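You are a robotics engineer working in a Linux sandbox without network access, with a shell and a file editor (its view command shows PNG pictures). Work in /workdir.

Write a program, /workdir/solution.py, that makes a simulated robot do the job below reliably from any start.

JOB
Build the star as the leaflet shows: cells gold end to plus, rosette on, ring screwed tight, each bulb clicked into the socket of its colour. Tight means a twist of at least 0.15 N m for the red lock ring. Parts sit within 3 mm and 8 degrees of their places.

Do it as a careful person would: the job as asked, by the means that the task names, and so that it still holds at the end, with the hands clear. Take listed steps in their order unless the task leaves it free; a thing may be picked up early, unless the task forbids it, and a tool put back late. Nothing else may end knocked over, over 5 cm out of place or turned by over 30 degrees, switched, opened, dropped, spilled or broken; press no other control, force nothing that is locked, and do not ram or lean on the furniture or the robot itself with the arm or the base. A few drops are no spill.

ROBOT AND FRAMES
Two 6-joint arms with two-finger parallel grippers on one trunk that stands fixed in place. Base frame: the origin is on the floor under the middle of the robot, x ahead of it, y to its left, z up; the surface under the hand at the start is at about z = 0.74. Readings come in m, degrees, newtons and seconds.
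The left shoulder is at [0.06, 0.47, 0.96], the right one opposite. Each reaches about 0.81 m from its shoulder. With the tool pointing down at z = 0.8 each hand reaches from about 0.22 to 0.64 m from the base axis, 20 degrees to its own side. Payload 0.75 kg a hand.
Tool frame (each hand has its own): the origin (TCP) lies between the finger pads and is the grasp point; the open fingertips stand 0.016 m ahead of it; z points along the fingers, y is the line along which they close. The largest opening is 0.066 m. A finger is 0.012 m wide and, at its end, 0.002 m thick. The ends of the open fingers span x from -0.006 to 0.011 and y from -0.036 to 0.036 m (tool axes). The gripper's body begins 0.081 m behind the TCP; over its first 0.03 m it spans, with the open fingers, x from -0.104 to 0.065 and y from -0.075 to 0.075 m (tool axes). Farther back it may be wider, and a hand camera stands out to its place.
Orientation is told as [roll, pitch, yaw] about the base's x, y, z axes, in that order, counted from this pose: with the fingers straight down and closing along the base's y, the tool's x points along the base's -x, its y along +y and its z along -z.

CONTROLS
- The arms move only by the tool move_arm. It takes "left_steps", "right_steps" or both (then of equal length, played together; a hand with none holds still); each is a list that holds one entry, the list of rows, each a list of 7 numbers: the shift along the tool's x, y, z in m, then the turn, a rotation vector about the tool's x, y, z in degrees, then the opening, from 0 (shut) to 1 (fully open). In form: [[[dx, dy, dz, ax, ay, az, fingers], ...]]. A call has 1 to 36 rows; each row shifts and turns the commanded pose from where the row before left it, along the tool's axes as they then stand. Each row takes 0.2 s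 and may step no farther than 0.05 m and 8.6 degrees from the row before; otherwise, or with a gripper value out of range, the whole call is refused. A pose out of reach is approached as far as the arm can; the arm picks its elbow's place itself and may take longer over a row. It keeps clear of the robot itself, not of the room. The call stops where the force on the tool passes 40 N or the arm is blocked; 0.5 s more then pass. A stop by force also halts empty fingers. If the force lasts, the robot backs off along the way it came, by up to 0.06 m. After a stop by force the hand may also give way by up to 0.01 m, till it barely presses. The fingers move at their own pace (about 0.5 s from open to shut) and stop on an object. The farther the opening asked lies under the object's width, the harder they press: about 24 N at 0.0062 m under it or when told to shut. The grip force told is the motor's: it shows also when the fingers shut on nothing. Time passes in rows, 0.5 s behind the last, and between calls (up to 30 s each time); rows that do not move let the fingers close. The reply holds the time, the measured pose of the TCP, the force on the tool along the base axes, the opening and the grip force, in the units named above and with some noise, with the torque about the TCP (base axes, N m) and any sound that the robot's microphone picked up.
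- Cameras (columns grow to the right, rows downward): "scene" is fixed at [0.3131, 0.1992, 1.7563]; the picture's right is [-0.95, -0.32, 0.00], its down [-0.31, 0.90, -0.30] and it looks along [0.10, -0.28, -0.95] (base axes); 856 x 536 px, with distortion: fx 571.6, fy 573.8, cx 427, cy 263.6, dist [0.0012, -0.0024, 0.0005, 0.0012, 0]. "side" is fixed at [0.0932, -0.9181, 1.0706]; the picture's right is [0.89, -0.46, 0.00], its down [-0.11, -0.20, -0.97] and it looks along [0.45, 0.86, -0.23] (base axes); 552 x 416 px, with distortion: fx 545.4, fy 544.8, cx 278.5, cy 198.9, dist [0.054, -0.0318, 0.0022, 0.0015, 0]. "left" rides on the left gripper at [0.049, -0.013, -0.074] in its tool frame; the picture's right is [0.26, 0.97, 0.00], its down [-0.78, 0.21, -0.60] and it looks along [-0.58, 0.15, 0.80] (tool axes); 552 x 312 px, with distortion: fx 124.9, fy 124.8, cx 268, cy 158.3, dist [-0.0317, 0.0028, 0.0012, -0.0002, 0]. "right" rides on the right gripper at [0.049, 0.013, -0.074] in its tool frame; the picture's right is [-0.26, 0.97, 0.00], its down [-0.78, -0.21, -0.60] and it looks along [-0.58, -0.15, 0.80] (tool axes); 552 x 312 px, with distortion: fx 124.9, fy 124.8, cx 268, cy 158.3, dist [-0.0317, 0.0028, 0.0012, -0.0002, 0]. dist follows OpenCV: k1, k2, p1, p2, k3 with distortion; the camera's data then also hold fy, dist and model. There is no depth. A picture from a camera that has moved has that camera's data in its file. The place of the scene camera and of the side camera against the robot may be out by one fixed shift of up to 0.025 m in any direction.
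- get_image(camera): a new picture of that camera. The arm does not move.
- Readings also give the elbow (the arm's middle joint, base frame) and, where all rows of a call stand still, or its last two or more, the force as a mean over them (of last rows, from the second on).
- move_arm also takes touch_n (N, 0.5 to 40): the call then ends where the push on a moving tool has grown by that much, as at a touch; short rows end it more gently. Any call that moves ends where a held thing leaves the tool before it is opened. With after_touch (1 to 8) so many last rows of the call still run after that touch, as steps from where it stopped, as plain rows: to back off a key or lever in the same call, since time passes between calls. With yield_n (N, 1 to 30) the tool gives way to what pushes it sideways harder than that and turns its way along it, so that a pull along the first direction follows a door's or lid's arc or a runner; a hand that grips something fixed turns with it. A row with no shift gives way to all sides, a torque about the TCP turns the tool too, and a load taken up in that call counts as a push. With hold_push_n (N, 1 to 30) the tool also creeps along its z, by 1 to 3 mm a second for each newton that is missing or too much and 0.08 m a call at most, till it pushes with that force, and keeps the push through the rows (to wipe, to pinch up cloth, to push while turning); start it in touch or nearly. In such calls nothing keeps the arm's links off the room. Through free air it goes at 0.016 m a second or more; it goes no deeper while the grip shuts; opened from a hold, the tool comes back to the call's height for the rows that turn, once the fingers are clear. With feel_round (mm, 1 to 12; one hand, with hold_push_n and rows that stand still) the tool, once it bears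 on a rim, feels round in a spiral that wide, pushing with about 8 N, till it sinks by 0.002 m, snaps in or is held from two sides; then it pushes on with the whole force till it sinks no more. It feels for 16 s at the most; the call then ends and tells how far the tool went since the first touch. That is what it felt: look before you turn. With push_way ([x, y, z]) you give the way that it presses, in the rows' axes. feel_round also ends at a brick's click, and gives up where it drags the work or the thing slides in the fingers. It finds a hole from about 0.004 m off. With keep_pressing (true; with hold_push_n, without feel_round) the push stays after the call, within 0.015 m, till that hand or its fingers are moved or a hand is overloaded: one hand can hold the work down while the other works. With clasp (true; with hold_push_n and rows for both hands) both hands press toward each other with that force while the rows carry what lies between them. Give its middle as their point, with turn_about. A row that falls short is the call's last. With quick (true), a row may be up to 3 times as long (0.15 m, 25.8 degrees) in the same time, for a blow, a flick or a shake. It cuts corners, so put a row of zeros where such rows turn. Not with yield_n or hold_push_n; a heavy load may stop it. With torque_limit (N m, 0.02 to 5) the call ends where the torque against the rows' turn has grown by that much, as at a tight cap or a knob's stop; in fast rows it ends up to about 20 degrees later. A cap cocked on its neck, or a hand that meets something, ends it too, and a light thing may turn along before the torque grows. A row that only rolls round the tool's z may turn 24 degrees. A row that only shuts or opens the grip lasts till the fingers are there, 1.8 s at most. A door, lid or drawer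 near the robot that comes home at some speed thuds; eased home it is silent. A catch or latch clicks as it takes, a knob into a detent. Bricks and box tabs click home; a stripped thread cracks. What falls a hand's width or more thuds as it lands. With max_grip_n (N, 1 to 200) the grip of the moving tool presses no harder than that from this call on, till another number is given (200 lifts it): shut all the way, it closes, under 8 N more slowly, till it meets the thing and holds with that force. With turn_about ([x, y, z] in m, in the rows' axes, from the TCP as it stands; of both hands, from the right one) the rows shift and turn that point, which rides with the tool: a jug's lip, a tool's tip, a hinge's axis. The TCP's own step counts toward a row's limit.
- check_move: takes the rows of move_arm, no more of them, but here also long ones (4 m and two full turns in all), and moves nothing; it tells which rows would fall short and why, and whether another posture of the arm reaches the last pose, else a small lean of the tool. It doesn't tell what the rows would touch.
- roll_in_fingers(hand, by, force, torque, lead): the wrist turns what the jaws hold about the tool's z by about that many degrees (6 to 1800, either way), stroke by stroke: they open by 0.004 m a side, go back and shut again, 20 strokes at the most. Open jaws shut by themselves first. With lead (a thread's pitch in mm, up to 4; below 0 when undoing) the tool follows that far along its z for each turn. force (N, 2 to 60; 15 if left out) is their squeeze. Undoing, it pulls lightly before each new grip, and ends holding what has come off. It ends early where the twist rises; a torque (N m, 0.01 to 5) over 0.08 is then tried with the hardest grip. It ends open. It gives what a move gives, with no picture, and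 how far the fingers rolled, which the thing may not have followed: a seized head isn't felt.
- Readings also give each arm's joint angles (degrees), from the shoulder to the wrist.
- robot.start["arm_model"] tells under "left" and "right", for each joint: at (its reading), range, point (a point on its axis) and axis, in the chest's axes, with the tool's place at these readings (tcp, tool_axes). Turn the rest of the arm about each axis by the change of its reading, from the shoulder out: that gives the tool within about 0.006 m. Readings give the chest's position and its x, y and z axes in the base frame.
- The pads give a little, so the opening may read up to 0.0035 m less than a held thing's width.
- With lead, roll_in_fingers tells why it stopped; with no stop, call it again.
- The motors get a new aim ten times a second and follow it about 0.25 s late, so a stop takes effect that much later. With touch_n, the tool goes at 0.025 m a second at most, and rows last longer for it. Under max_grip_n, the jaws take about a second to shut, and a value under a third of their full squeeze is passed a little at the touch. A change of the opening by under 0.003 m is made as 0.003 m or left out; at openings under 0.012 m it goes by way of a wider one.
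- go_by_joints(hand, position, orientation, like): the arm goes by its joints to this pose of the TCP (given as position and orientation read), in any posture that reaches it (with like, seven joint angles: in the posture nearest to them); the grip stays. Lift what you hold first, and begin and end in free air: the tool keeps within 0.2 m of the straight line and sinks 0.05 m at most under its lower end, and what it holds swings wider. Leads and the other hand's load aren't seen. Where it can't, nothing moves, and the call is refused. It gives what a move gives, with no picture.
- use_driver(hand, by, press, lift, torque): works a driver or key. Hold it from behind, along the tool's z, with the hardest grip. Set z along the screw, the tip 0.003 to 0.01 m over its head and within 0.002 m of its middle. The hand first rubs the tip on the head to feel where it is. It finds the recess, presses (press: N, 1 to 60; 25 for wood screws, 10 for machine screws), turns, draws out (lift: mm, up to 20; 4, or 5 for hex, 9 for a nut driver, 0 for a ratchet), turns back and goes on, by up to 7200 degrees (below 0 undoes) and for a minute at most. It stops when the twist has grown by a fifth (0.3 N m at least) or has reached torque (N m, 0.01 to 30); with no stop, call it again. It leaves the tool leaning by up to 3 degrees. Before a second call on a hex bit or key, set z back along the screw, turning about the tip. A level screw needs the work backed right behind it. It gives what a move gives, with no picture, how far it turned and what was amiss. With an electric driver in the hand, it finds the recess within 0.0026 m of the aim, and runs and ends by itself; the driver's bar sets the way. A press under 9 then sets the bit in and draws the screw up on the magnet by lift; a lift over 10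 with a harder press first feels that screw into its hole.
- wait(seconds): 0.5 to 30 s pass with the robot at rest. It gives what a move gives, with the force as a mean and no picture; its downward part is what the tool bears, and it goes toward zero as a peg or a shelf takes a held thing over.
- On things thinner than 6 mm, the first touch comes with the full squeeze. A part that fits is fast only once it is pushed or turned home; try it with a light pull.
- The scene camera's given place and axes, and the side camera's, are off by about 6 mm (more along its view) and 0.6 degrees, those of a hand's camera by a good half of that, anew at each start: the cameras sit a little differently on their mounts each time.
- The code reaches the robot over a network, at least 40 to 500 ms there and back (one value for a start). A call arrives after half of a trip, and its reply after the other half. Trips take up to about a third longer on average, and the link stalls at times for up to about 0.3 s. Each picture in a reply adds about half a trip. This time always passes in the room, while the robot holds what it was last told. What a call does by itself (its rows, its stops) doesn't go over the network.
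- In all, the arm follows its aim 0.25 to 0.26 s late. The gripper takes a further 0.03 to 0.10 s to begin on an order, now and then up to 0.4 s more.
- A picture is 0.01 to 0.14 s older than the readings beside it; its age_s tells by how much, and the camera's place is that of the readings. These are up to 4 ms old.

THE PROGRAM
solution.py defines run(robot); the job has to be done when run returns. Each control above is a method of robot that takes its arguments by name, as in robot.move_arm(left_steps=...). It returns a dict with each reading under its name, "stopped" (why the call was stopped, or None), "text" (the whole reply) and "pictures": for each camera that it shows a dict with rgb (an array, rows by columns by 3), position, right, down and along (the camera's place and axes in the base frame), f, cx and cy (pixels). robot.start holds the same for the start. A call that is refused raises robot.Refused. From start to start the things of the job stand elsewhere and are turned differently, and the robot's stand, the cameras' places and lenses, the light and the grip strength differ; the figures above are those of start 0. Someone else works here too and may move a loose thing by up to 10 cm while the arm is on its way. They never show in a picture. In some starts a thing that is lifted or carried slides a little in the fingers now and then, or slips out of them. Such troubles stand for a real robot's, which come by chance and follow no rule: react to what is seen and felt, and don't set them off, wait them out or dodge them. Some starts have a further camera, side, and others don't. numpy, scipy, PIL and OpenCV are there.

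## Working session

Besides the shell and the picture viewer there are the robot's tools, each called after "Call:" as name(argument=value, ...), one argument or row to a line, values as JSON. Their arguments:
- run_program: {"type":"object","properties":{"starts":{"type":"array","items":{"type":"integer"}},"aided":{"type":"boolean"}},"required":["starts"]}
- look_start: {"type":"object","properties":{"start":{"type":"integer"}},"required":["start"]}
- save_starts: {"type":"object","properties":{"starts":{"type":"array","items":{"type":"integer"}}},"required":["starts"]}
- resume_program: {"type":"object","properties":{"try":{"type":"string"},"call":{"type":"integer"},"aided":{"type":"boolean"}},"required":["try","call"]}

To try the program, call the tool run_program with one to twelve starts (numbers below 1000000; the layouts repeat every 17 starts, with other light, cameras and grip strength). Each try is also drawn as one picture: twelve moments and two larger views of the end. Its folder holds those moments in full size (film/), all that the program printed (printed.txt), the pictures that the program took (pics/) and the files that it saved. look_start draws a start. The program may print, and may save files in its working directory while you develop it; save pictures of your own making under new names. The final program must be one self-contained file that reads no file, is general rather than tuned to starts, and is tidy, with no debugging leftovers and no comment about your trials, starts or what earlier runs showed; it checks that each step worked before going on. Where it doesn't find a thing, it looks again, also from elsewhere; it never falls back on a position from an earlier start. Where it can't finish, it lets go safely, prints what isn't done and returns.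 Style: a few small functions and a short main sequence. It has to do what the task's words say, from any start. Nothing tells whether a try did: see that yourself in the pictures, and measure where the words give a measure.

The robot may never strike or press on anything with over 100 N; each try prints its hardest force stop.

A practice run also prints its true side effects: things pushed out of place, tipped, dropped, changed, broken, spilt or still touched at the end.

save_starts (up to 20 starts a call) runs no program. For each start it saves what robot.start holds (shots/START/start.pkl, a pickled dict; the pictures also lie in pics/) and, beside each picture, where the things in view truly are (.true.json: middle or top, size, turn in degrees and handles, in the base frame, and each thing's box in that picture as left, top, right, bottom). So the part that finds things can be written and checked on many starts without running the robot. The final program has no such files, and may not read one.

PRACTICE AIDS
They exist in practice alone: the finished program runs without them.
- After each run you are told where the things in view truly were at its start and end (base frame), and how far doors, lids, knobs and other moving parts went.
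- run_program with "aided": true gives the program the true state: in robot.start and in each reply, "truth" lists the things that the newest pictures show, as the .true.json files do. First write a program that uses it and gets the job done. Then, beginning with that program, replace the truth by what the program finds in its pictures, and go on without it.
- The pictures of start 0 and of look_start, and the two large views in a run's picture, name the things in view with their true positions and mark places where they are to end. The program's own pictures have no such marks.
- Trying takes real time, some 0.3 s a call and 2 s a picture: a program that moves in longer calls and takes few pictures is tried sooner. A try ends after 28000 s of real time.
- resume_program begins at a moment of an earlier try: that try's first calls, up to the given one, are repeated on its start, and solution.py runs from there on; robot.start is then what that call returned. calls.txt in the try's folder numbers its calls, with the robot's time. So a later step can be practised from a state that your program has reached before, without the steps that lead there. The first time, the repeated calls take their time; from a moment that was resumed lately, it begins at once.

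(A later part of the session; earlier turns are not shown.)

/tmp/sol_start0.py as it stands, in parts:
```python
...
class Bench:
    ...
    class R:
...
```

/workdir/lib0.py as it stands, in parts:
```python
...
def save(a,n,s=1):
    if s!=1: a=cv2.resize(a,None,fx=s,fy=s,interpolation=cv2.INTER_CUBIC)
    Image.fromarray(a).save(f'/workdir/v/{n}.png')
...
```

```bash
cd /workdir; ls runs/063_start306 runs/063_start306/film | head -40; ls runs/063_start306/pics | wc -l; ls runs/063_start306/pics | tail -5; tail -5 runs/063_start306/calls.txt | cut -c1-400
```

```text
runs/063_start306:
calls.txt
film
film.png
pics
printed.txt
solution.py

runs/063_start306/film:
00_0s.png
01_47s.png
02_82s.png
03_140s.png
04_222s.png
05_307s.png
06_461s.png
07_589s.png
08_692s.png
09_790s.png
10_878s.png
11_1010s.png
226
488_right.png
491_right.json
491_right.png
500_right.json
500_right.png
462 1000.2 s go_by_joints
463 1001.3 s go_by_joints
464 1002.3 s move_arm
465 1004.1 s move_arm
466 1009.4 s move_arm
```

View /workdir/runs/063_start306/film.png

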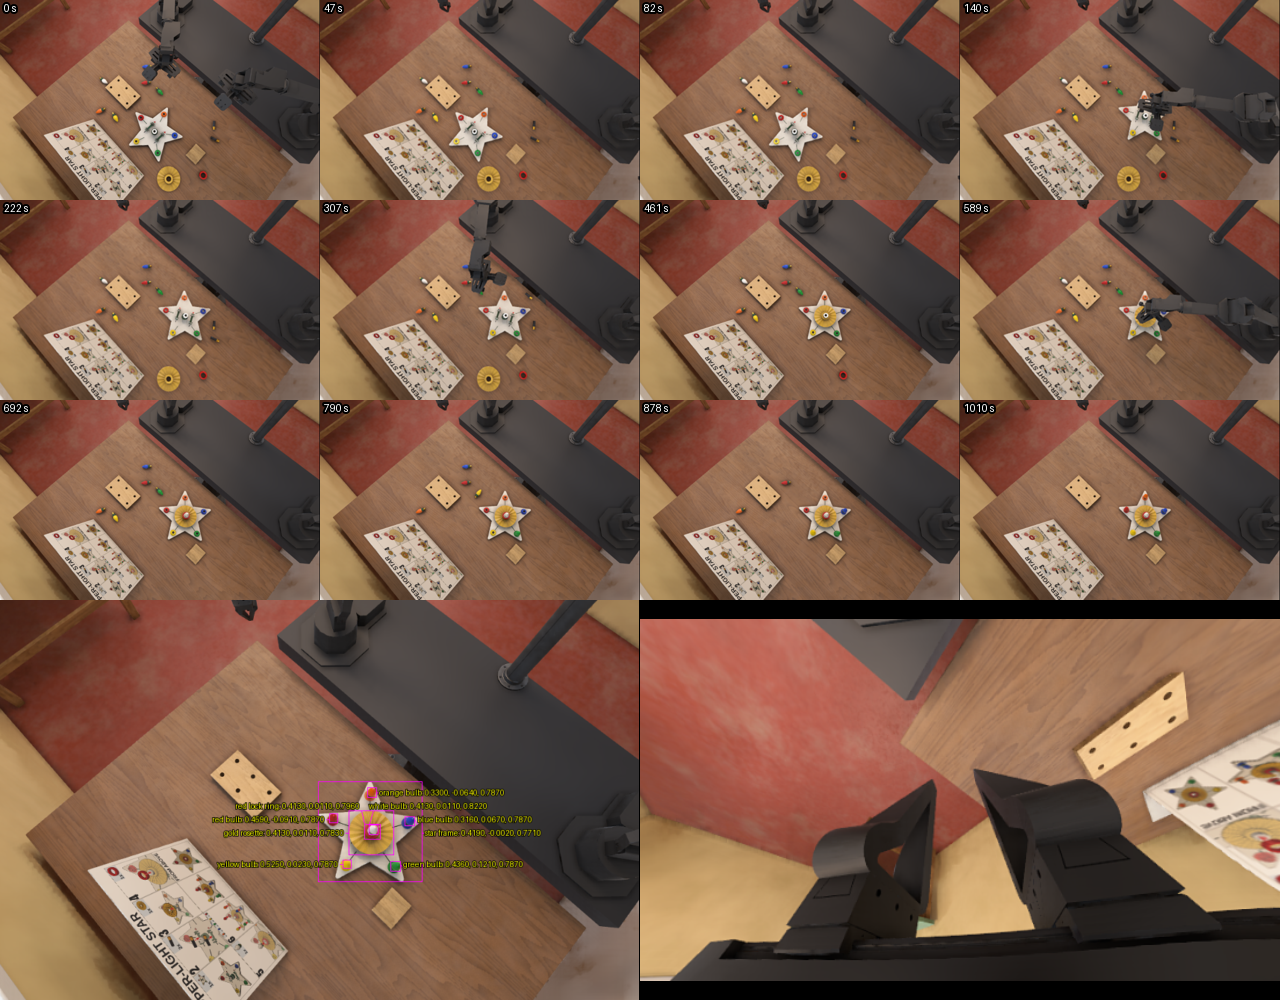

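```bash
cd /workdir && cat > endchk.py <<'EOF'
# rows: start | star x y yaw | rosette | green | white | red | orange | blue | yellow | cell a (x y z yaw) | cell b | ring
import numpy as np, sys
A=dict(orange=18,red=90,yellow=162,green=234,blue=306)
for line in open(sys.argv[1]):
    f=[np.array(x.split(),float) for x in line.split('|')]
    n=int(f[0][0]); sx,sy,yaw=f[1]; c,s=np.cos(np.radians(yaw)),np.sin(np.radians(yaw)); R=np.array([[c,-s],[s,c]])
    post=np.array([sx,sy])-R@[0,.0143]
    loc=lambda p:R.T@(p[:2]-post)
    e={}
    for k,p,z in (('rosette',f[2],.783),('white',f[4],.822),('ring',f[11],.796)): e[k]=np.r_[loc(p),p[2]-z]
    for k,p in zip(('green','red','orange','blue','yellow'),(f[3],f[5],f[6],f[7],f[8])):
        a=np.radians(A[k]); e[k]=np.r_[loc(p)-.113*np.array([np.cos(a),np.sin(a)]),p[2]-.787]
    yaws=[]
    for k,p in (('cellA',f[9]),('cellB',f[10])):
        l=loc(p); e[k]=np.r_[l[0],abs(l[1])-.04,p[2]-.765]; yaws.append((p[3]-yaw+180)%360-180)
    w=max(e,key=lambda k:np.linalg.norm(e[k]))
    print(n,'worst',w,(e[w]*1e3).round(1),'max dz',round(max(abs(v[2]) for v in e.values())*1e3,1),'cell yaw vs star',yaws)
EOF
cat > end063.txt <<'EOF'
306|.419 -.002 -156|.413 .011 .783|.436 .121 .787|.413 .011 .822|.459 -.091 .787|.33 -.064 .787|.316 .067 .787|.525 .023 .787|.397 .048 .765 -156|.43 -.025 .765 -156|.413 .011 .796
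307|.422 .038 -63|.41 .031 .783|.299 .048 .787|.409 .031 .822|.509 .082 .787|.489 -.048 .787|.359 -.069 .787|.391 .142 .787|.374 .013 .766 -62|.445 .049 .766 -64|.409 .031 .796
308|.397 -.005 159|.402 .008 .783|.495 .069 .787|.402 .008 .822|.362 -.097 .787|.29 .014 .787|.372 .116 .787|.489 -.062 .787|.416 .045 .765 159|.387 -.029 .765 159|.402 .008 .796
309|.404 -.009 160|.409 .004 .783|.501 .067 .787|.409 .005 .822|.37 -.101 .787|.297 .008 .787|.378 .112 .787|.497 -.064 .787|.422 .042 .765 161|.395 -.033 .765 160|.409 .005 .796
310|.408 .026 1|.407 .012 .783|.343 -.08 .787|.408 .012 .822|.406 .124 .787|.514 .048 .787|.475 -.077 .787|.301 .045 .787|.407 .052 .766 0|.408 -.028 .765 1|.408 .012 .796
311|.397 .023 90|.411 .022 .783|.502 -.043 .787|.411 .023 .822|.299 .022 .787|.376 .129 .787|.502 .089 .787|.377 -.084 .787|.451 .023 .765 90|.371 .023 .765 90|.411 .023 .796
312|.417 .003 -130|.406 .011 .783|.379 .12 .787|.406 .012 .822|.492 -.06 .787|.364 -.092 .787|.294 .019 .787|.501 .071 .787|.436 -.014 .765 -129|.375 .037 .766 -130|.406 .012 .796
313|.414 .02 -54|.402 .012 .783|.291 .012 .787|.403 .012 .822|.493 .078 .787|.493 -.054 .787|.368 -.095 .787|.368 .118 .787|.37 -.012 .765 -53|.435 .036 .765 -55|.403 .012 .796
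314|.398 .041 14|.401 .028 .783|.36 -.076 .787|.401 .028 .822|.373 .136 .787|.496 .088 .787|.487 -.043 .787|.289 .035 .787|.391 .067 .765 14|.411 -.011 .765 14|.401 .028 .796
315|.391 .03 88|.405 .029 .783|.493 -.04 .787|.405 .029 .822|.293 .034 .787|.374 .137 .787|.498 .091 .787|.366 -.076 .787|.445 .028 .765 87|.365 .031 .765 87|.405 .029 .796
316|.388 .009 83|.402 .008 .783|.484 -.068 .787|.402 .008 .822|.29 .021 .787|.38 .118 .787|.499 .062 .787|.355 -.094 .787|.362 .012 .765 84|.441 .003 .765 84|.402 .008 .796
317|.427 .019 -78|.414 .015 .783|.311 .06 .787|.414 .016 .822|.523 .04 .787|.47 -.081 .787|.339 -.068 .787|.424 .127 .787|.374 .007 .765 -77|.453 .024 .765 -78|.414 .016 .796
EOF
python3 endchk.py end063.txt; for d in runs/063_*; do echo $d $(tr '\n' ' ' < $d/printed.txt); done; cat runs/063_start306/calls.txt | awk '{print $4}' | sort | uniq -c; ls start0/pics
```

```text
306 worst red [-0.3 -1.1  0. ] max dz 0.0 cell yaw vs star [np.float64(0.0), np.float64(0.0)]
307 worst green [1.7 0.7 0. ] max dz 1.0 cell yaw vs star [np.float64(1.0), np.float64(-1.0)]
308 worst green [1.4 1.5 0. ] max dz 0.0 cell yaw vs star [np.float64(0.0), np.float64(0.0)]
309 worst green [1.3 1.1 0. ] max dz 0.0 cell yaw vs star [np.float64(1.0), np.float64(0.0)]
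310 worst blue [-1.2  1.6  0. ] max dz 1.0 cell yaw vs star [np.float64(-1.0), np.float64(0.0)]
311 worst orange [-1.5  0.4  0. ] max dz 0.0 cell yaw vs star [np.float64(0.0), np.float64(0.0)]
312 worst green [1.2 1.4 0. ] max dz 1.0 cell yaw vs star [np.float64(1.0), np.float64(0.0)]
313 worst green [0.6 1.5 0. ] max dz 0.0 cell yaw vs star [np.float64(1.0), np.float64(-1.0)]
314 worst blue [-0.4  2.7  0. ] max dz 0.0 cell yaw vs star [np.float64(0.0), np.float64(0.0)]
315 worst blue [-1.7  0.9  0. ] max dz 0.0 cell yaw vs star [np.float64(-1.0), np.float64(-1.0)]
316 worst blue [-0.3  2.   0. ] max dz 0.0 cell yaw vs star [np.float64(1.0), np.float64(1.0)]
317 worst green [2.2 0.8 0. ] max dz 0.0 cell yaw vs star [np.float64(1.0), np.float64(0.0)]
runs/063_start306 While trying to fit the first cell: the first cell is not where it was. While trying to fit the white bulb: the white bulb is not fast on its seat. The star is built.
runs/063_start307 While trying to fit the rosette: the rosette is not where it was. The star is built.
runs/063_start308 The star is built.
runs/063_start309 The star is built.
runs/063_start310 While trying to slide the star into reach: the star frame is not where it was. The star is built.
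runs/063_start311 The star is built.
runs/063_start312 The star is built.
runs/063_start313 The star is built.
runs/063_start314 The star is built.
runs/063_start315 While trying to fit the blue bulb: the hand has no room to put the blue bulb. The star is built.
runs/063_start316 The star is built.
runs/063_start317 The star is built.
    109 get_image
    134 go_by_joints
    223 move_arm
000_left.json
000_left.png
000_right.json
000_right.png
000_scene.json
000_scene.png
000_side.json
000_side.png
```

```bash
cd /workdir && cat > endchk2.py <<'EOF'
import numpy as np, sys
A=dict(orange=18,red=90,yellow=162,green=234,blue=306)
for line in open(sys.argv[1]):
    f=[np.array(x.split(),float) for x in line.split('|')]
    n=int(f[0][0]); sx,sy,yaw=f[1]
    P=np.array([f[k][:2] for k in (3,5,6,7,8,2,4,11)])
    Q=np.array([.113*np.array([np.cos(np.radians(A[k])),np.sin(np.radians(A[k]))]) for k in ('green','red','orange','blue','yellow')]+[[0,0]]*3)
    c=P.mean(0); z=((P-c)@[1,1j]*np.conj(Q@[1,1j])).sum(); a=np.angle(z); R=np.array([[np.cos(a),-np.sin(a)],[np.sin(a),np.cos(a)]])
    r=np.linalg.norm((P-c)@R-Q,axis=1); cells=[(p[:2]-c)@R for p in (f[9],f[10])]
    print(n,'yaw fit - true',round((np.degrees(a)-yaw+180)%360-180,1),'middle',((np.array([sx,sy])-c)@R*1e3).round(1),'worst mm',round(r.max()*1e3,1),'cells',[(x*1e3).round(1).tolist() for x in cells])
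EOF
python3 endchk2.py end063.txt; sed -n '290,345p' runs/063_start306/calls.txt | tr '\n' ';'; ls runs/063_start306/pics/*.png | sed 's/.*\///' | tr '\n' ' '
```

```text
306 yaw fit - true 0.1 middle [ 0.  14.4] worst mm 1.0 cells [[-0.4, -40.2], [-0.6, 39.9]]
307 yaw fit - true 0.2 middle [-0.4 14.4] worst mm 1.3 cells [[-0.2, -39.7], [0.3, 39.9]]
308 yaw fit - true 0.2 middle [-0.2 13.8] worst mm 1.6 cells [[-0.2, -39.6], [0.7, 39.8]]
309 yaw fit - true 0.1 middle [-0.1 14.3] worst mm 1.6 cells [[0.3, -39.8], [0.1, 39.9]]
310 yaw fit - true -0.1 middle [ 0.5 14. ] worst mm 1.5 cells [[-0.1, 40.0], [-0.4, -40.0]]
311 yaw fit - true 0.2 middle [ 0.4 14.1] worst mm 1.0 cells [[0.2, -39.9], [0.5, 40.1]]
312 yaw fit - true 0.1 middle [-0.4 14. ] worst mm 1.3 cells [[0.4, 39.5], [0.4, -40.1]]
313 yaw fit - true 0.0 middle [ 0.1 14. ] worst mm 1.4 cells [[0.1, -40.4], [-0.5, 40.4]]
314 yaw fit - true 0.4 middle [ 0.3 13.3] worst mm 1.5 cells [[0.0, 40.3], [-0.0, -40.3]]
315 yaw fit - true -0.3 middle [ 0.3 13.9] worst mm 1.2 cells [[0.5, -40.1], [0.3, 39.9]]
316 yaw fit - true 0.2 middle [-0.5 13.8] worst mm 1.7 cells [[-0.6, 40.0], [-0.2, -39.6]]
317 yaw fit - true 0.5 middle [-0.4 13.8] worst mm 1.2 cells [[-0.1, -40.6], [0.3, 40.3]]
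290 660.7 s move_arm;291 661.0 s get_image;292 668.7 s move_arm;293 669.0 s get_image;294 670.4 s go_by_joints;295 671.4 s go_by_joints;296 672.5 s go_by_joints;297 673.5 s go_by_joints;298 676.0 s move_arm;299 677.1 s go_by_joints;300 678.3 s move_arm;301 680.1 s move_arm;302 680.3 s get_image;303 681.7 s go_by_joints;304 682.8 s go_by_joints;305 683.8 s move_arm;306 685.7 s move_arm;307 692.2 s move_arm;308 692.5 s get_image;309 696.9 s move_arm;310 703.0 s move_arm;311 703.3 s get_image;312 709.8 s move_arm;313 710.0 s get_image;314 712.9 s move_arm;315 719.1 s move_arm;316 719.4 s get_image;317 720.8 s go_by_joints;318 721.9 s go_by_joints;319 723.0 s go_by_joints;320 724.2 s move_arm;321 726.0 s move_arm;322 726.3 s get_image;323 733.0 s move_arm;324 733.3 s get_image;325 734.7 s go_by_joints;326 735.7 s go_by_joints;327 736.8 s go_by_joints;328 737.8 s go_by_joints;329 740.2 s move_arm;330 741.3 s go_by_joints;331 743.0 s move_arm;332 744.8 s move_arm;333 745.1 s get_image;334 753.3 s move_arm;335 753.5 s get_image;336 759.1 s move_arm;337 764.4 s move_arm;338 764.6 s get_image;339 766.0 s go_by_joints;340 767.0 s go_by_joints;341 768.0 s go_by_joints;342 769.2 s move_arm;343 771.1 s move_arm;344 771.4 s get_image;345 778.1 s move_arm;000_left.png 000_right.png 000_scene.png 000_side.png 002_left.png 005_right.png 006_scene.png 009_left.png 012_left.png 014_left.png 018_left.png 020_left.png 023_left.png 028_right.png 031_right.png 033_right.png 037_right.png 039_right.png 042_right.png 045_scene.png 046_scene.png 051_right.png 064_scene.png 066_left.png 069_left.png 071_left.png 074_left.png 076_left.png 078_left.png 082_right.png 085_right.png 087_right.png 090_right.png 092_right.png 094_right.png 097_scene.png 098_scene.png 102_left.png 109_left.png 111_left.png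 120_scene.png 123_right.png 130_scene.png 135_right.png 141_right.png 145_right.png 152_scene.png 155_right.png 161_right.png 164_right.png 173_right.png 175_scene.png 178_left.png 184_left.png 187_left.png 196_left.png 198_scene.png 201_left.png 207_left.png 209_left.png 210_scene.png 219_left.png 221_scene.png 224_left.png 230_left.png 232_left.png 242_left.png 244_scene.png 247_left.png 261_left.png 275_left.png 289_left.png 302_left.png 318_scene.png 321_right.png 327_right.png 329_right.png 339_right.png 345_scene.png 348_left.png 350_scene.png 353_right.png 359_right.png 361_right.png 370_right.png 373_scene.png 376_right.png 382_right.png 384_right.png 391_scene.png 395_right.png 401_right.png 403_right.png 412_right.png 415_scene.png 418_right.png 424_right.png 426_right.png 435_right.png 437_scene.png 440_right.png 446_right.png 448_right.png 457_right.png 459_scene.png 462_right.png 468_right.png 471_right.png 478_scene.png 482_right.png 488_right.png 491_right.png 500_right.png 
```

```bash
cd /workdir && python3 - <<'EOF'
from PIL import Image, ImageDraw
d='runs/063_start306/pics/'
names=['321_right','327_right','329_right','339_right','345_scene','348_left','350_scene','353_right']
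W,H=640,380
im=Image.new('RGB',(2*W,4*H))
for i,n in enumerate(names):
    a=Image.open(d+n+'.png').convert('RGB')
    if 'scene' in n: a=a.crop((200,140,660,413))
    else: a=a.crop((116,40,436,230))
    a=a.resize((W,H),Image.LANCZOS); ImageDraw.Draw(a).text((4,4),n,fill='yellow'); im.paste(a,((i%2)*W,(i//2)*H))
im.save('v/w306.png')
EOF
```

```text
(no output)
```

View /workdir/v/w306.png

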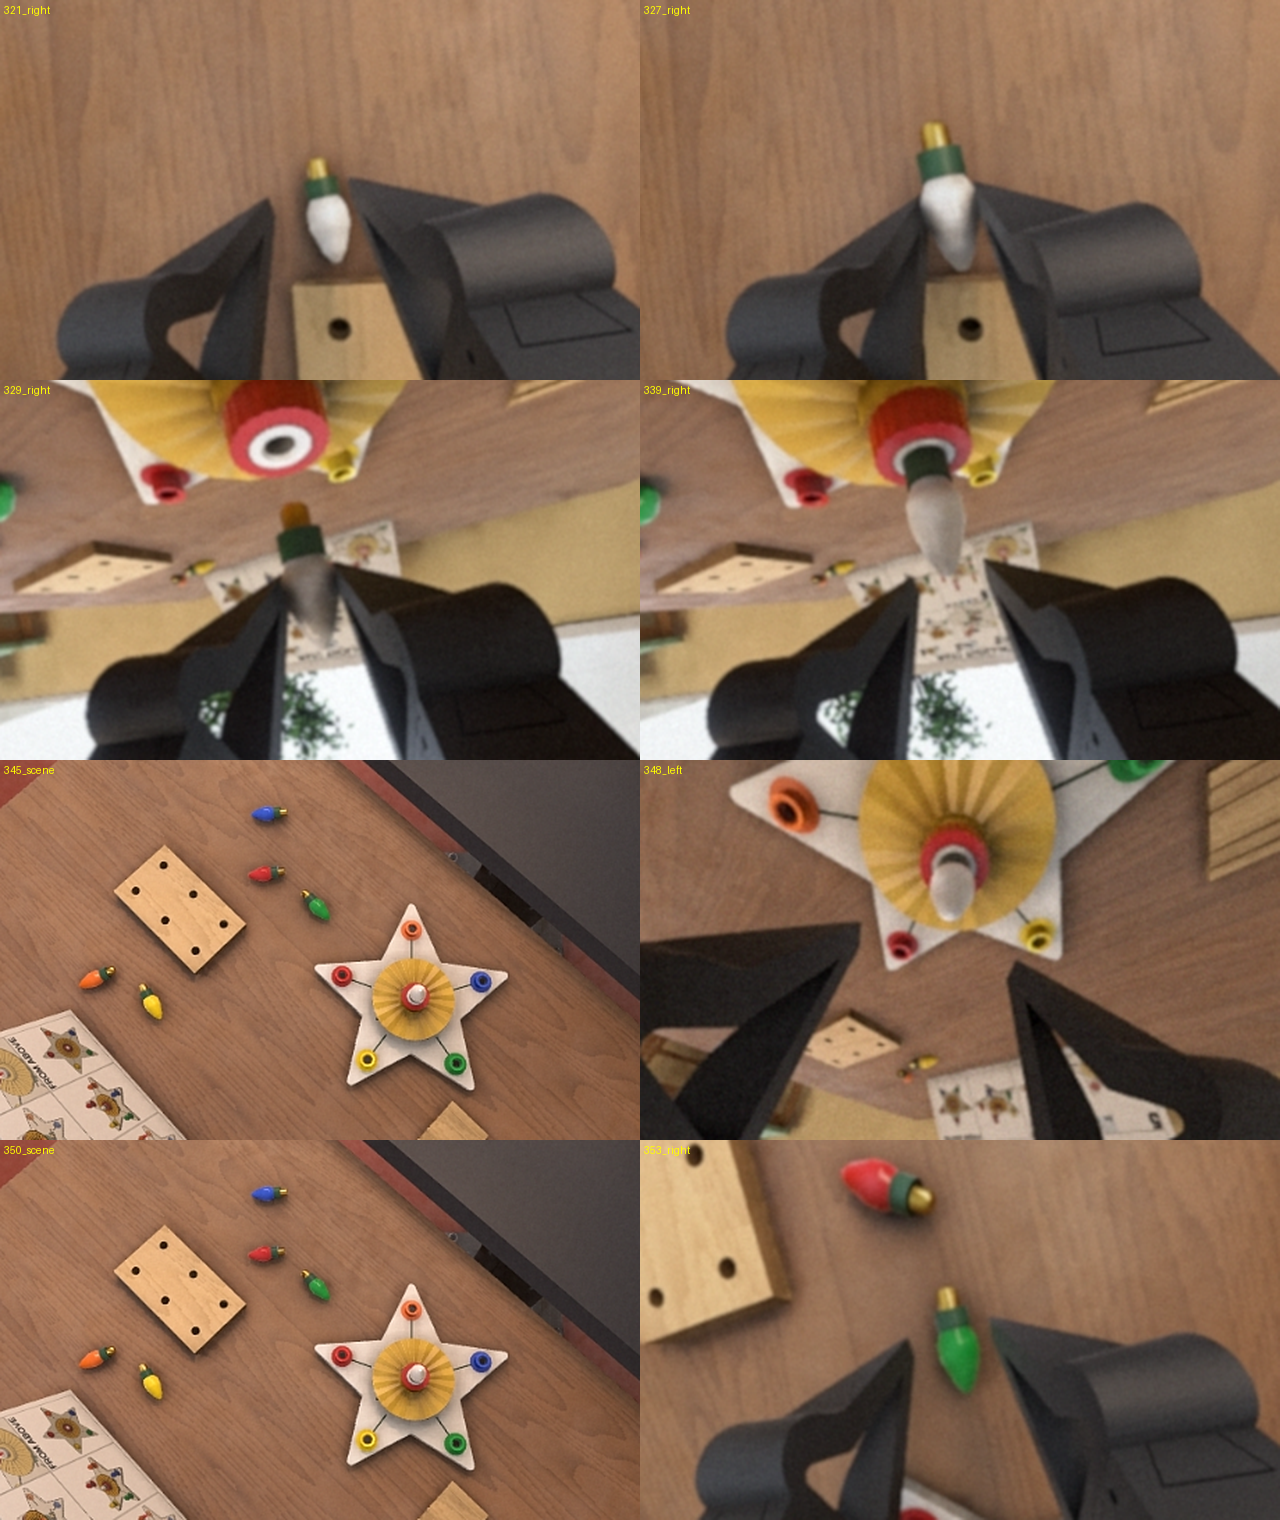

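Call:
run_program(
  starts=[318,319,320,321,322,323,324,325,326,327,328,329],
)

```text
start 318: the program ran to its end; ended at 874 s after 443 calls; force stops 0; side effects: none; picture: runs/064_start318/film.png
truly, at the start (base frame, m): star frame middle [0.598, -0.082, 0.771], turned -89.0 degrees; gold rosette middle [0.647, 0.168, 0.746], turned 175.0 degrees; green bulb middle [0.322, -0.064, 0.751], turned -179.0 degrees; white bulb middle [0.689, -0.307, 0.751], turned 66.0 degrees; red bulb middle [0.513, -0.277, 0.751], turned 78.0 degrees; orange bulb middle [0.385, -0.171, 0.751], turned 135.0 degrees; blue bulb middle [0.313, -0.216, 0.751], turned -146.0 degrees; yellow bulb middle [0.387, -0.299, 0.751], turned -19.0 degrees; penlight cell middle [0.391, -0.034, 0.747], turned -13.0 degrees; penlight cell middle [0.497, 0.212, 0.747], turned 4.0 degrees; red lock ring middle [0.348, 0.261, 0.746], turned 91.0 degrees; cell rest middle [0.47, 0.14, 0.744], turned -90.0 degrees; bulb holder middle [0.51, -0.4, 0.749], turned -90.0 degrees
truly, at the end (base frame, m): star frame middle [0.401, -0.005, 0.771], turned -129.0 degrees; gold rosette middle [0.391, 0.004, 0.783], turned -129.0 degrees; green bulb middle [0.362, 0.113, 0.787], turned 41.0 degrees; white bulb middle [0.391, 0.004, 0.822], turned -60.0 degrees; red bulb middle [0.477, -0.067, 0.787], turned -58.0 degrees; orange bulb middle [0.35, -0.1, 0.787], turned -54.0 degrees; blue bulb middle [0.279, 0.011, 0.787], turned -47.0 degrees; yellow bulb middle [0.485, 0.065, 0.787], turned -65.0 degrees; penlight cell middle [0.36, 0.03, 0.765], turned -130.0 degrees; penlight cell middle [0.421, -0.021, 0.765], turned -129.0 degrees; red lock ring middle [0.391,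 0.004, 0.796], turned -78.0 degrees; bulb holder middle [0.51, -0.4, 0.749], turned -90.0 degrees
The star is built.

start 319: the program ran to its end; ended at 982 s after 467 calls; force stops 0; side effects: none; picture: runs/064_start319/film.png
truly, at the start (base frame, m): star frame middle [0.599, -0.017, 0.771], turned -97.0 degrees; gold rosette middle [0.665, 0.246, 0.746], turned -159.0 degrees; green bulb middle [0.299, -0.164, 0.751], turned 85.0 degrees; white bulb middle [0.709, -0.24, 0.751], turned -108.0 degrees; red bulb middle [0.36, -0.115, 0.751], turned -174.0 degrees; orange bulb middle [0.632, -0.299, 0.751], turned -44.0 degrees; blue bulb middle [0.62, -0.38, 0.751], turned 136.0 degrees; yellow bulb middle [0.327, -0.278, 0.751], turned 34.0 degrees; penlight cell middle [0.38, 0.008, 0.747], turned -59.0 degrees; penlight cell middle [0.53, 0.41, 0.747], turned 75.0 degrees; red lock ring middle [0.43, 0.329, 0.746], turned 104.0 degrees; bulb holder middle [0.51, -0.3, 0.749], turned -90.0 degrees; cell rest middle [0.47, 0.24, 0.744], turned -90.0 degrees
truly, at the end (base frame, m): star frame middle [0.425, 0.017, 0.771], turned -78.0 degrees; gold rosette middle [0.412, 0.013, 0.783], turned -113.0 degrees; green bulb middle [0.309, 0.059, 0.787], turned -48.0 degrees; white bulb middle [0.412, 0.014, 0.822], turned -178.0 degrees; red bulb middle [0.521, 0.038, 0.787], turned -80.0 degrees; orange bulb middle [0.468, -0.083, 0.787], turned -43.0 degrees; blue bulb middle [0.337, -0.07, 0.787], turned -34.0 degrees; yellow bulb middle [0.423, 0.125, 0.787], turned -131.0 degrees; penlight cell middle [0.373, 0.005, 0.765], turned -78.0 degrees; penlight cell middle [0.451, 0.022, 0.765], turned -79.0 degrees; red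 lock ring middle [0.412, 0.014, 0.796], turned 170.0 degrees
The star is built.

start 320: the program ran to its end; ended at 1041 s after 458 calls; force stops 0; side effects: none; picture: runs/064_start320/film.png
truly, at the start (base frame, m): star frame middle [0.612, 0.025, 0.771], turned -93.0 degrees; gold rosette middle [0.652, 0.343, 0.746], turned -121.0 degrees; green bulb middle [0.708, -0.254, 0.751], turned -23.0 degrees; white bulb middle [0.613, -0.218, 0.751], turned -96.0 degrees; red bulb middle [0.389, -0.256, 0.751], turned -85.0 degrees; orange bulb middle [0.371, -0.321, 0.751], turned 95.0 degrees; blue bulb middle [0.351, -0.127, 0.751], turned -1.0 degrees; yellow bulb middle [0.373, -0.416, 0.751], turned 70.0 degrees; penlight cell middle [0.407, 0.087, 0.747], turned 144.0 degrees; penlight cell middle [0.529, 0.325, 0.747], turned 87.0 degrees; red lock ring middle [0.331, 0.251, 0.746], turned -152.0 degrees; cell rest middle [0.47, 0.24, 0.744], turned -90.0 degrees; bulb holder middle [0.51, -0.3, 0.749], turned -90.0 degrees
truly, at the end (base frame, m): star frame middle [0.422, 0.016, 0.771], turned -77.0 degrees; gold rosette middle [0.408, 0.013, 0.783], turned -92.0 degrees; green bulb middle [0.305, 0.057, 0.787], turned -44.0 degrees; white bulb middle [0.408, 0.013, 0.822], turned -161.0 degrees; red bulb middle [0.517, 0.038, 0.787], turned -82.0 degrees; orange bulb middle [0.465, -0.083, 0.787], turned -66.0 degrees; blue bulb middle [0.334, -0.071, 0.787], turned -47.0 degrees; yellow bulb middle [0.418, 0.125, 0.787], turned -127.0 degrees; penlight cell middle [0.369, 0.004, 0.765], turned -77.0 degrees; penlight cell middle [0.447, 0.022, 0.765], turned -78.0 degrees; red lock ring middle [0.408, 0.013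, 0.796], turned 48.0 degrees
While trying to fit the first cell: the first cell is not where it was.
The star is built.

start 321: the program ran to its end; ended at 941 s after 448 calls; force stops 0; side effects: none; picture: runs/064_start321/film.png
truly, at the start (base frame, m): star frame middle [0.655, 0.074, 0.771], turned -91.0 degrees; gold rosette middle [0.74, 0.381, 0.746], turned 141.0 degrees; green bulb middle [0.372, -0.071, 0.751], turned -97.0 degrees; white bulb middle [0.411, -0.363, 0.751], turned -74.0 degrees; red bulb middle [0.589, -0.412, 0.751], turned -179.0 degrees; orange bulb middle [0.452, -0.061, 0.751], turned -88.0 degrees; blue bulb middle [0.402, -0.144, 0.751], turned -129.0 degrees; yellow bulb middle [0.456, -0.302, 0.751], turned -32.0 degrees; penlight cell middle [0.469, 0.103, 0.747], turned -102.0 degrees; penlight cell middle [0.457, 0.258, 0.753], turned 40.0 degrees; red lock ring middle [0.492, 0.423, 0.746], turned 108.0 degrees; bulb holder middle [0.56, -0.25, 0.749], turned -90.0 degrees; cell rest middle [0.441, 0.214, 0.744], turned -125.0 degrees
truly, at the end (base frame, m): star frame middle [0.422, -0.01, 0.771], turned -135.0 degrees; gold rosette middle [0.412, 0.0, 0.783], turned 123.0 degrees; green bulb middle [0.394, 0.11, 0.787], turned -135.0 degrees; white bulb middle [0.412, -0.001, 0.822], turned -67.0 degrees; red bulb middle [0.492, -0.079, 0.787], turned -42.0 degrees; orange bulb middle [0.362, -0.101, 0.787], turned 164.0 degrees; blue bulb middle [0.301, 0.016, 0.787], turned -42.0 degrees; yellow bulb middle [0.511, 0.051, 0.787], turned -68.0 degrees; penlight cell middle [0.44, -0.029, 0.765], turned -135.0 degrees; penlight cell middle [0.383, 0.028, 0.765], turned -135.0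 degrees; red lock ring middle [0.412, -0.001, 0.796], turned -74.0 degrees
The star is built.

start 322: the program ran to its end; ended at 38 s after 40 calls; force stops 0; side effects: none; picture: runs/064_start322/film.png
truly, at the start (base frame, m): star frame middle [0.574, 0.05, 0.771], turned -90.0 degrees; gold rosette middle [0.617, 0.322, 0.746], turned 94.0 degrees; green bulb middle [0.377, -0.067, 0.751], turned 116.0 degrees; white bulb middle [0.629, -0.179, 0.751], turned 145.0 degrees; red bulb middle [0.554, -0.412, 0.751], turned -137.0 degrees; orange bulb middle [0.482, -0.437, 0.751], turned 139.0 degrees; blue bulb middle [0.678, -0.26, 0.751], turned 126.0 degrees; yellow bulb middle [0.403, -0.136, 0.751], turned 133.0 degrees; penlight cell middle [0.395, 0.182, 0.747], turned 71.0 degrees; penlight cell middle [0.718, 0.431, 0.747], turned -97.0 degrees; red lock ring middle [0.41, 0.409, 0.746], turned -108.0 degrees; cell rest middle [0.47, 0.29, 0.744], turned -90.0 degrees; bulb holder middle [0.51, -0.25, 0.749], turned -90.0 degrees
truly, at the end (base frame, m): star frame middle [0.574, 0.05, 0.771], turned -90.0 degrees; gold rosette middle [0.617, 0.322, 0.746], turned 94.0 degrees; green bulb middle [0.377, -0.067, 0.751], turned 116.0 degrees; white bulb middle [0.629, -0.179, 0.751], turned 145.0 degrees; red bulb middle [0.554, -0.412, 0.751], turned -137.0 degrees; orange bulb middle [0.482, -0.437, 0.751], turned 139.0 degrees; blue bulb middle [0.678, -0.26, 0.751], turned 126.0 degrees; yellow bulb middle [0.403, -0.136, 0.751], turned 133.0 degrees; penlight cell middle [0.395, 0.182, 0.747], turned 71.0 degrees; penlight cell middle [0.718, 0.431, 0.747], turned -97.0 degrees; red lock ring middle [0.41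, 0.409, 0.746], turned -108.0 degrees
While trying to calibrate the arms: the left camera does not show the fingers.
While trying to calibrate the arms: the left camera does not show the fingers.
While trying to calibrate the arms: the left camera does not show the fingers.
While trying to calibrate the arms: the left camera does not show the fingers.
While trying to calibrate the arms: the left camera does not show the fingers.
While trying to calibrate the arms: the left camera does not show the fingers.
While trying to calibrate the arms: the left camera does not show the fingers.
While trying to calibrate the arms: the left camera does not show the fingers.
While trying to calibrate the arms: the left camera does not show the fingers.
While trying to calibrate the arms: the left camera does not show the fingers.
While trying to calibrate the arms: the left camera does not show the fingers.
While trying to calibrate the arms: the left camera does not show the fingers.
Not done: calibrate the arms, slide the star into reach, fit the first cell, fit the second cell, fit the rosette, fit the ring, tighten the ring, fit the white bulb, fit the orange bulb, fit the red bulb, fit the yellow bulb, fit the green bulb, fit the blue bulb.

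start 323: the program ran to its end; ended at 971 s after 435 calls; force stops 0; side effects: none; picture: runs/064_start323/film.png
truly, at the start (base frame, m): star frame middle [0.594, -0.065, 0.771], turned 179.0 degrees; gold rosette middle [0.713, 0.17, 0.746], turned 95.0 degrees; green bulb middle [0.405, -0.2, 0.751], turned 11.0 degrees; white bulb middle [0.593, -0.486, 0.751], turned 21.0 degrees; red bulb middle [0.422, -0.294, 0.751], turned -116.0 degrees; orange bulb middle [0.725, -0.36, 0.751], turned -97.0 degrees; blue bulb middle [0.346, -0.365, 0.751], turned -121.0 degrees; yellow bulb middle [0.692, -0.272, 0.751], turned -1.0 degrees; penlight cell middle [0.332, 0.161, 0.747], turned 37.0 degrees; penlight cell middle [0.388, 0.214, 0.747], turned 108.0 degrees; red lock ring middle [0.574, 0.287, 0.746], turned 98.0 degrees; cell rest middle [0.52, 0.19, 0.744], turned -90.0 degrees; bulb holder middle [0.56, -0.35, 0.749], turned -90.0 degrees
truly, at the end (base frame, m): star frame middle [0.418, -0.005, 0.771], turned -154.0 degrees; gold rosette middle [0.412, 0.008, 0.783], turned 132.0 degrees; green bulb middle [0.431, 0.118, 0.787], turned -141.0 degrees; white bulb middle [0.412, 0.008, 0.822], turned -177.0 degrees; red bulb middle [0.461, -0.093, 0.787], turned -164.0 degrees; orange bulb middle [0.332, -0.07, 0.787], turned 176.0 degrees; blue bulb middle [0.313, 0.06, 0.787], turned -68.0 degrees; yellow bulb middle [0.523, 0.024, 0.787], turned -71.0 degrees; penlight cell middle [0.43, -0.028, 0.765], turned -154.0 degrees; penlight cell middle [0.394, 0.044, 0.766], turned -153.0 degrees; red lock ring middle [0.412, 0.008, 0.796], turned 110.0 degrees
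While trying to fit the white bulb: the white bulb is not fast on its seat.
The star is built.

start 324: the program ran to its end; ended at 931 s after 477 calls; force stops 0; side effects: none; picture: runs/064_start324/film.png
truly, at the start (base frame, m): star frame middle [0.604, 0.086, 0.771], turned -82.0 degrees; gold rosette middle [0.676, 0.345, 0.746], turned -103.0 degrees; green bulb middle [0.644, -0.358, 0.751], turned 12.0 degrees; white bulb middle [0.33, -0.012, 0.751], turned 10.0 degrees; red bulb middle [0.34, -0.257, 0.751], turned -159.0 degrees; orange bulb middle [0.329, -0.12, 0.751], turned -93.0 degrees; blue bulb middle [0.625, -0.133, 0.751], turned -140.0 degrees; yellow bulb middle [0.444, -0.367, 0.751], turned 155.0 degrees; penlight cell middle [0.307, 0.244, 0.747], turned -173.0 degrees; penlight cell middle [0.431, 0.463, 0.747], turned 76.0 degrees; red lock ring middle [0.51, 0.51, 0.746], turned 63.0 degrees; cell rest middle [0.47, 0.34, 0.744], turned -90.0 degrees; bulb holder middle [0.51, -0.2, 0.749], turned -90.0 degrees
truly, at the end (base frame, m): star frame middle [0.423, 0.035, 0.771], turned -65.0 degrees; gold rosette middle [0.411, 0.03, 0.783], turned -159.0 degrees; green bulb middle [0.3, 0.05, 0.787], turned -21.0 degrees; white bulb middle [0.41, 0.029, 0.822], turned -177.0 degrees; red bulb middle [0.511, 0.077, 0.787], turned -84.0 degrees; orange bulb middle [0.487, -0.052, 0.787], turned -47.0 degrees; blue bulb middle [0.357, -0.069, 0.787], turned 173.0 degrees; yellow bulb middle [0.396, 0.14, 0.787], turned -131.0 degrees; penlight cell middle [0.374, 0.012, 0.765], turned -64.0 degrees; penlight cell middle [0.446, 0.046, 0.766], turned -65.0 degrees; red lock ring middle [0.41, 0.029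, 0.796], turned 68.0 degrees; cell rest middle [0.47, 0.34, 0.744], turned -90.0 degrees
While trying to fit the first cell: the first cell is not where it was.
The star is built.

start 325: the program ran to its end; ended at 750 s after 391 calls; force stops 0; side effects: none; picture: runs/064_start325/film.png
truly, at the start (base frame, m): star frame middle [0.528, -0.041, 0.771], turned 180.0 degrees; gold rosette middle [0.661, 0.192, 0.746], turned -178.0 degrees; green bulb middle [0.599, -0.23, 0.751], turned 163.0 degrees; white bulb middle [0.677, -0.239, 0.751], turned 96.0 degrees; red bulb middle [0.328, -0.367, 0.751], turned -58.0 degrees; orange bulb middle [0.395, -0.236, 0.751], turned -145.0 degrees; blue bulb middle [0.298, -0.248, 0.751], turned 14.0 degrees; yellow bulb middle [0.634, -0.343, 0.751], turned -95.0 degrees; penlight cell middle [0.28, 0.167, 0.747], turned -33.0 degrees; penlight cell middle [0.496, 0.155, 0.753], turned -98.0 degrees; red lock ring middle [0.562, 0.36, 0.746], turned -111.0 degrees; bulb holder middle [0.51, -0.35, 0.749], turned -90.0 degrees; cell rest middle [0.473, 0.159, 0.744], turned -98.0 degrees
truly, at the end (base frame, m): star frame middle [0.401, -0.004, 0.771], turned 158.0 degrees; gold rosette middle [0.407, 0.009, 0.783], turned -146.0 degrees; green bulb middle [0.501, 0.069, 0.787], turned -69.0 degrees; white bulb middle [0.407, 0.009, 0.822], turned -39.0 degrees; red bulb middle [0.365, -0.095, 0.787], turned -50.0 degrees; orange bulb middle [0.295, 0.017, 0.787], turned -55.0 degrees; blue bulb middle [0.379, 0.118, 0.787], turned -129.0 degrees; yellow bulb middle [0.492, -0.063, 0.787], turned -28.0 degrees; penlight cell middle [0.421, 0.046, 0.765], turned 158.0 degrees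; penlight cell middle [0.392, -0.028, 0.765], turned 158.0 degrees; red lock ring middle [0.407, 0.009, 0.796], turned -42.0 degrees; bulb holder middle [0.51, -0.35, 0.749], turned -90.0 degrees
The star is built.

start 326: the program ran to its end; ended at 808 s after 393 calls; force stops 0; side effects: none; picture: runs/064_start326/film.png
truly, at the start (base frame, m): star frame middle [0.461, -0.05, 0.771], turned 173.0 degrees; gold rosette middle [0.699, 0.26, 0.746], turned 61.0 degrees; green bulb middle [0.358, -0.336, 0.751], turned 20.0 degrees; white bulb middle [0.655, -0.263, 0.751], turned -73.0 degrees; red bulb middle [0.318, -0.426, 0.751], turned -65.0 degrees; orange bulb middle [0.635, -0.356, 0.751], turned -164.0 degrees; blue bulb middle [0.472, -0.518, 0.751], turned 113.0 degrees; yellow bulb middle [0.419, -0.352, 0.751], turned 169.0 degrees; penlight cell middle [0.363, 0.227, 0.747], turned 113.0 degrees; penlight cell middle [0.457, 0.185, 0.753], turned -122.0 degrees; red lock ring middle [0.504, 0.316, 0.746], turned 176.0 degrees; bulb holder middle [0.51, -0.35, 0.749], turned -90.0 degrees; cell rest middle [0.437, 0.197, 0.744], turned -122.0 degrees
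truly, at the end (base frame, m): star frame middle [0.404, -0.006, 0.771], turned 158.0 degrees; gold rosette middle [0.409, 0.007, 0.783], turned -63.0 degrees; green bulb middle [0.504, 0.066, 0.787], turned -68.0 degrees; white bulb middle [0.409, 0.007, 0.822], turned -21.0 degrees; red bulb middle [0.367, -0.097, 0.787], turned -55.0 degrees; orange bulb middle [0.298, 0.015, 0.787], turned -60.0 degrees; blue bulb middle [0.382, 0.116, 0.787], turned -127.0 degrees; yellow bulb middle [0.495, -0.065, 0.787], turned -57.0 degrees; penlight cell middle [0.424, 0.044, 0.765], turned 158.0 degrees; penlight cell middle [0.394, -0.03, 0.765], turned 158.0 degrees; red lock ring middle [0.409, 0.007, 0.796], turned -31.0 degrees; bulb holder middle [0.51, -0.35, 0.749], turned -90.0 degrees
The star is built.

start 327: the program ran to its end; ended at 1014 s after 482 calls; force stops 0; side effects: none; picture: runs/064_start327/film.png
truly, at the start (base frame, m): star frame middle [0.503, 0.002, 0.771], turned -1.0 degrees; gold rosette middle [0.698, 0.325, 0.746], turned 88.0 degrees; green bulb middle [0.637, -0.492, 0.751], turned -171.0 degrees; white bulb middle [0.538, -0.497, 0.751], turned -21.0 degrees; red bulb middle [0.399, -0.316, 0.751], turned -60.0 degrees; orange bulb middle [0.35, -0.215, 0.751], turned -81.0 degrees; blue bulb middle [0.61, -0.21, 0.751], turned -118.0 degrees; yellow bulb middle [0.302, -0.217, 0.751], turned 154.0 degrees; penlight cell middle [0.299, 0.107, 0.747], turned -111.0 degrees; penlight cell middle [0.508, 0.388, 0.747], turned 143.0 degrees; red lock ring middle [0.474, 0.465, 0.746], turned -127.0 degrees; cell rest middle [0.472, 0.281, 0.744], turned -68.0 degrees; bulb holder middle [0.51, -0.3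, 0.749], turned -90.0 degrees
truly, at the end (base frame, m): star frame middle [0.397, 0.026, 0.771], turned 1.0 degrees; gold rosette middle [0.397, 0.012, 0.783], turned -44.0 degrees; green bulb middle [0.334, -0.08, 0.787], turned -40.0 degrees; white bulb middle [0.398, 0.012, 0.822], turned -33.0 degrees; red bulb middle [0.395, 0.124, 0.787], turned -122.0 degrees; orange bulb middle [0.503, 0.049, 0.787], turned -78.0 degrees; blue bulb middle [0.465, -0.077, 0.787], turned -36.0 degrees; yellow bulb middle [0.29, 0.044, 0.787], turned -98.0 degrees; penlight cell middle [0.397, 0.052, 0.766], turned 0.0 degrees; penlight cell middle [0.398, -0.028, 0.766], turned 1.0 degrees; red lock ring middle [0.398, 0.012, 0.796], turned 40.0 degrees
While trying to fit the first cell: the star frame is not where it was.
The star is built.

start 328: the program ran to its end; ended at 999 s after 487 calls; force stops 0; side effects: none; picture: runs/064_start328/film.png
truly, at the start (base frame, m): star frame middle [0.604, 0.11, 0.771], turned 97.0 degrees; gold rosette middle [0.619, 0.355, 0.746], turned -89.0 degrees; green bulb middle [0.338, -0.009, 0.751], turned -95.0 degrees; white bulb middle [0.63, -0.328, 0.751], turned -18.0 degrees; red bulb middle [0.553, -0.363, 0.751], turned 34.0 degrees; orange bulb middle [0.343, -0.291, 0.751], turned -135.0 degrees; blue bulb middle [0.364, -0.083, 0.751], turned 18.0 degrees; yellow bulb middle [0.664, -0.134, 0.751], turned 176.0 degrees; penlight cell middle [0.361, 0.156, 0.747], turned -175.0 degrees; penlight cell middle [0.44, 0.499, 0.747], turned 53.0 degrees; red lock ring middle [0.638, 0.502, 0.746], turned 150.0 degrees; cell rest middle [0.47, 0.34, 0.744], turned -90.0 degrees; bulb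 holder middle [0.51, -0.2, 0.749], turned -90.0 degrees
truly, at the end (base frame, m): star frame middle [0.391, 0.016, 0.771], turned 88.0 degrees; gold rosette middle [0.405, 0.015, 0.783], turned -151.0 degrees; green bulb middle [0.494, -0.053, 0.787], turned -88.0 degrees; white bulb middle [0.405, 0.016, 0.822], turned -81.0 degrees; red bulb middle [0.293, 0.019, 0.787], turned -47.0 degrees; orange bulb middle [0.374, 0.123, 0.787], turned -133.0 degrees; blue bulb middle [0.498, 0.079, 0.787], turned 129.0 degrees; yellow bulb middle [0.368, -0.09, 0.787], turned -19.0 degrees; penlight cell middle [0.445, 0.014, 0.765], turned 88.0 degrees; penlight cell middle [0.365, 0.017, 0.765], turned 87.0 degrees; red lock ring middle [0.405, 0.016, 0.796], turned 108.0 degrees; cell rest middle [0.47, 0.34, 0.744], turned -90.0 degrees
The star is built.

start 329: the program ran to its end; ended at 894 s after 455 calls; force stops 0; side effects: none; picture: runs/064_start329/film.png
truly, at the start (base frame, m): star frame middle [0.6, -0.057, 0.771], turned -99.0 degrees; gold rosette middle [0.662, 0.255, 0.746], turned -142.0 degrees; green bulb middle [0.667, -0.339, 0.751], turned 88.0 degrees; white bulb middle [0.283, -0.229, 0.751], turned 75.0 degrees; red bulb middle [0.354, -0.49, 0.751], turned 127.0 degrees; orange bulb middle [0.69, -0.257, 0.751], turned 129.0 degrees; blue bulb middle [0.387, -0.172, 0.751], turned 108.0 degrees; yellow bulb middle [0.647, -0.442, 0.751], turned -65.0 degrees; penlight cell middle [0.348, -0.028, 0.747], turned 24.0 degrees; penlight cell middle [0.491, 0.287, 0.747], turned 86.0 degrees; red lock ring middle [0.436, 0.302, 0.746], turned 72.0 degrees; bulb holder middle [0.51, -0.35, 0.749], turned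 -90.0 degrees; cell rest middle [0.47, 0.19, 0.744], turned -90.0 degrees
truly, at the end (base frame, m): star frame middle [0.414, 0.0, 0.771], turned -134.0 degrees; gold rosette middle [0.403, 0.01, 0.783], turned 108.0 degrees; green bulb middle [0.384, 0.12, 0.787], turned -129.0 degrees; white bulb middle [0.404, 0.009, 0.822], turned -57.0 degrees; red bulb middle [0.485, -0.068, 0.787], turned -48.0 degrees; orange bulb middle [0.355, -0.092, 0.787], turned -4.0 degrees; blue bulb middle [0.293, 0.024, 0.787], turned -39.0 degrees; yellow bulb middle [0.503, 0.063, 0.787], turned -76.0 degrees; penlight cell middle [0.433, -0.018, 0.765], turned -133.0 degrees; penlight cell middle [0.375, 0.037, 0.766], turned -134.0 degrees; red lock ring middle [0.404, 0.009, 0.796], turned -96.0 degrees; bulb holder middle [0.51, -0.35, 0.749], turned -90.0 degrees
While trying to fit the second cell: the second cell is not where it was.
The star is built.
```

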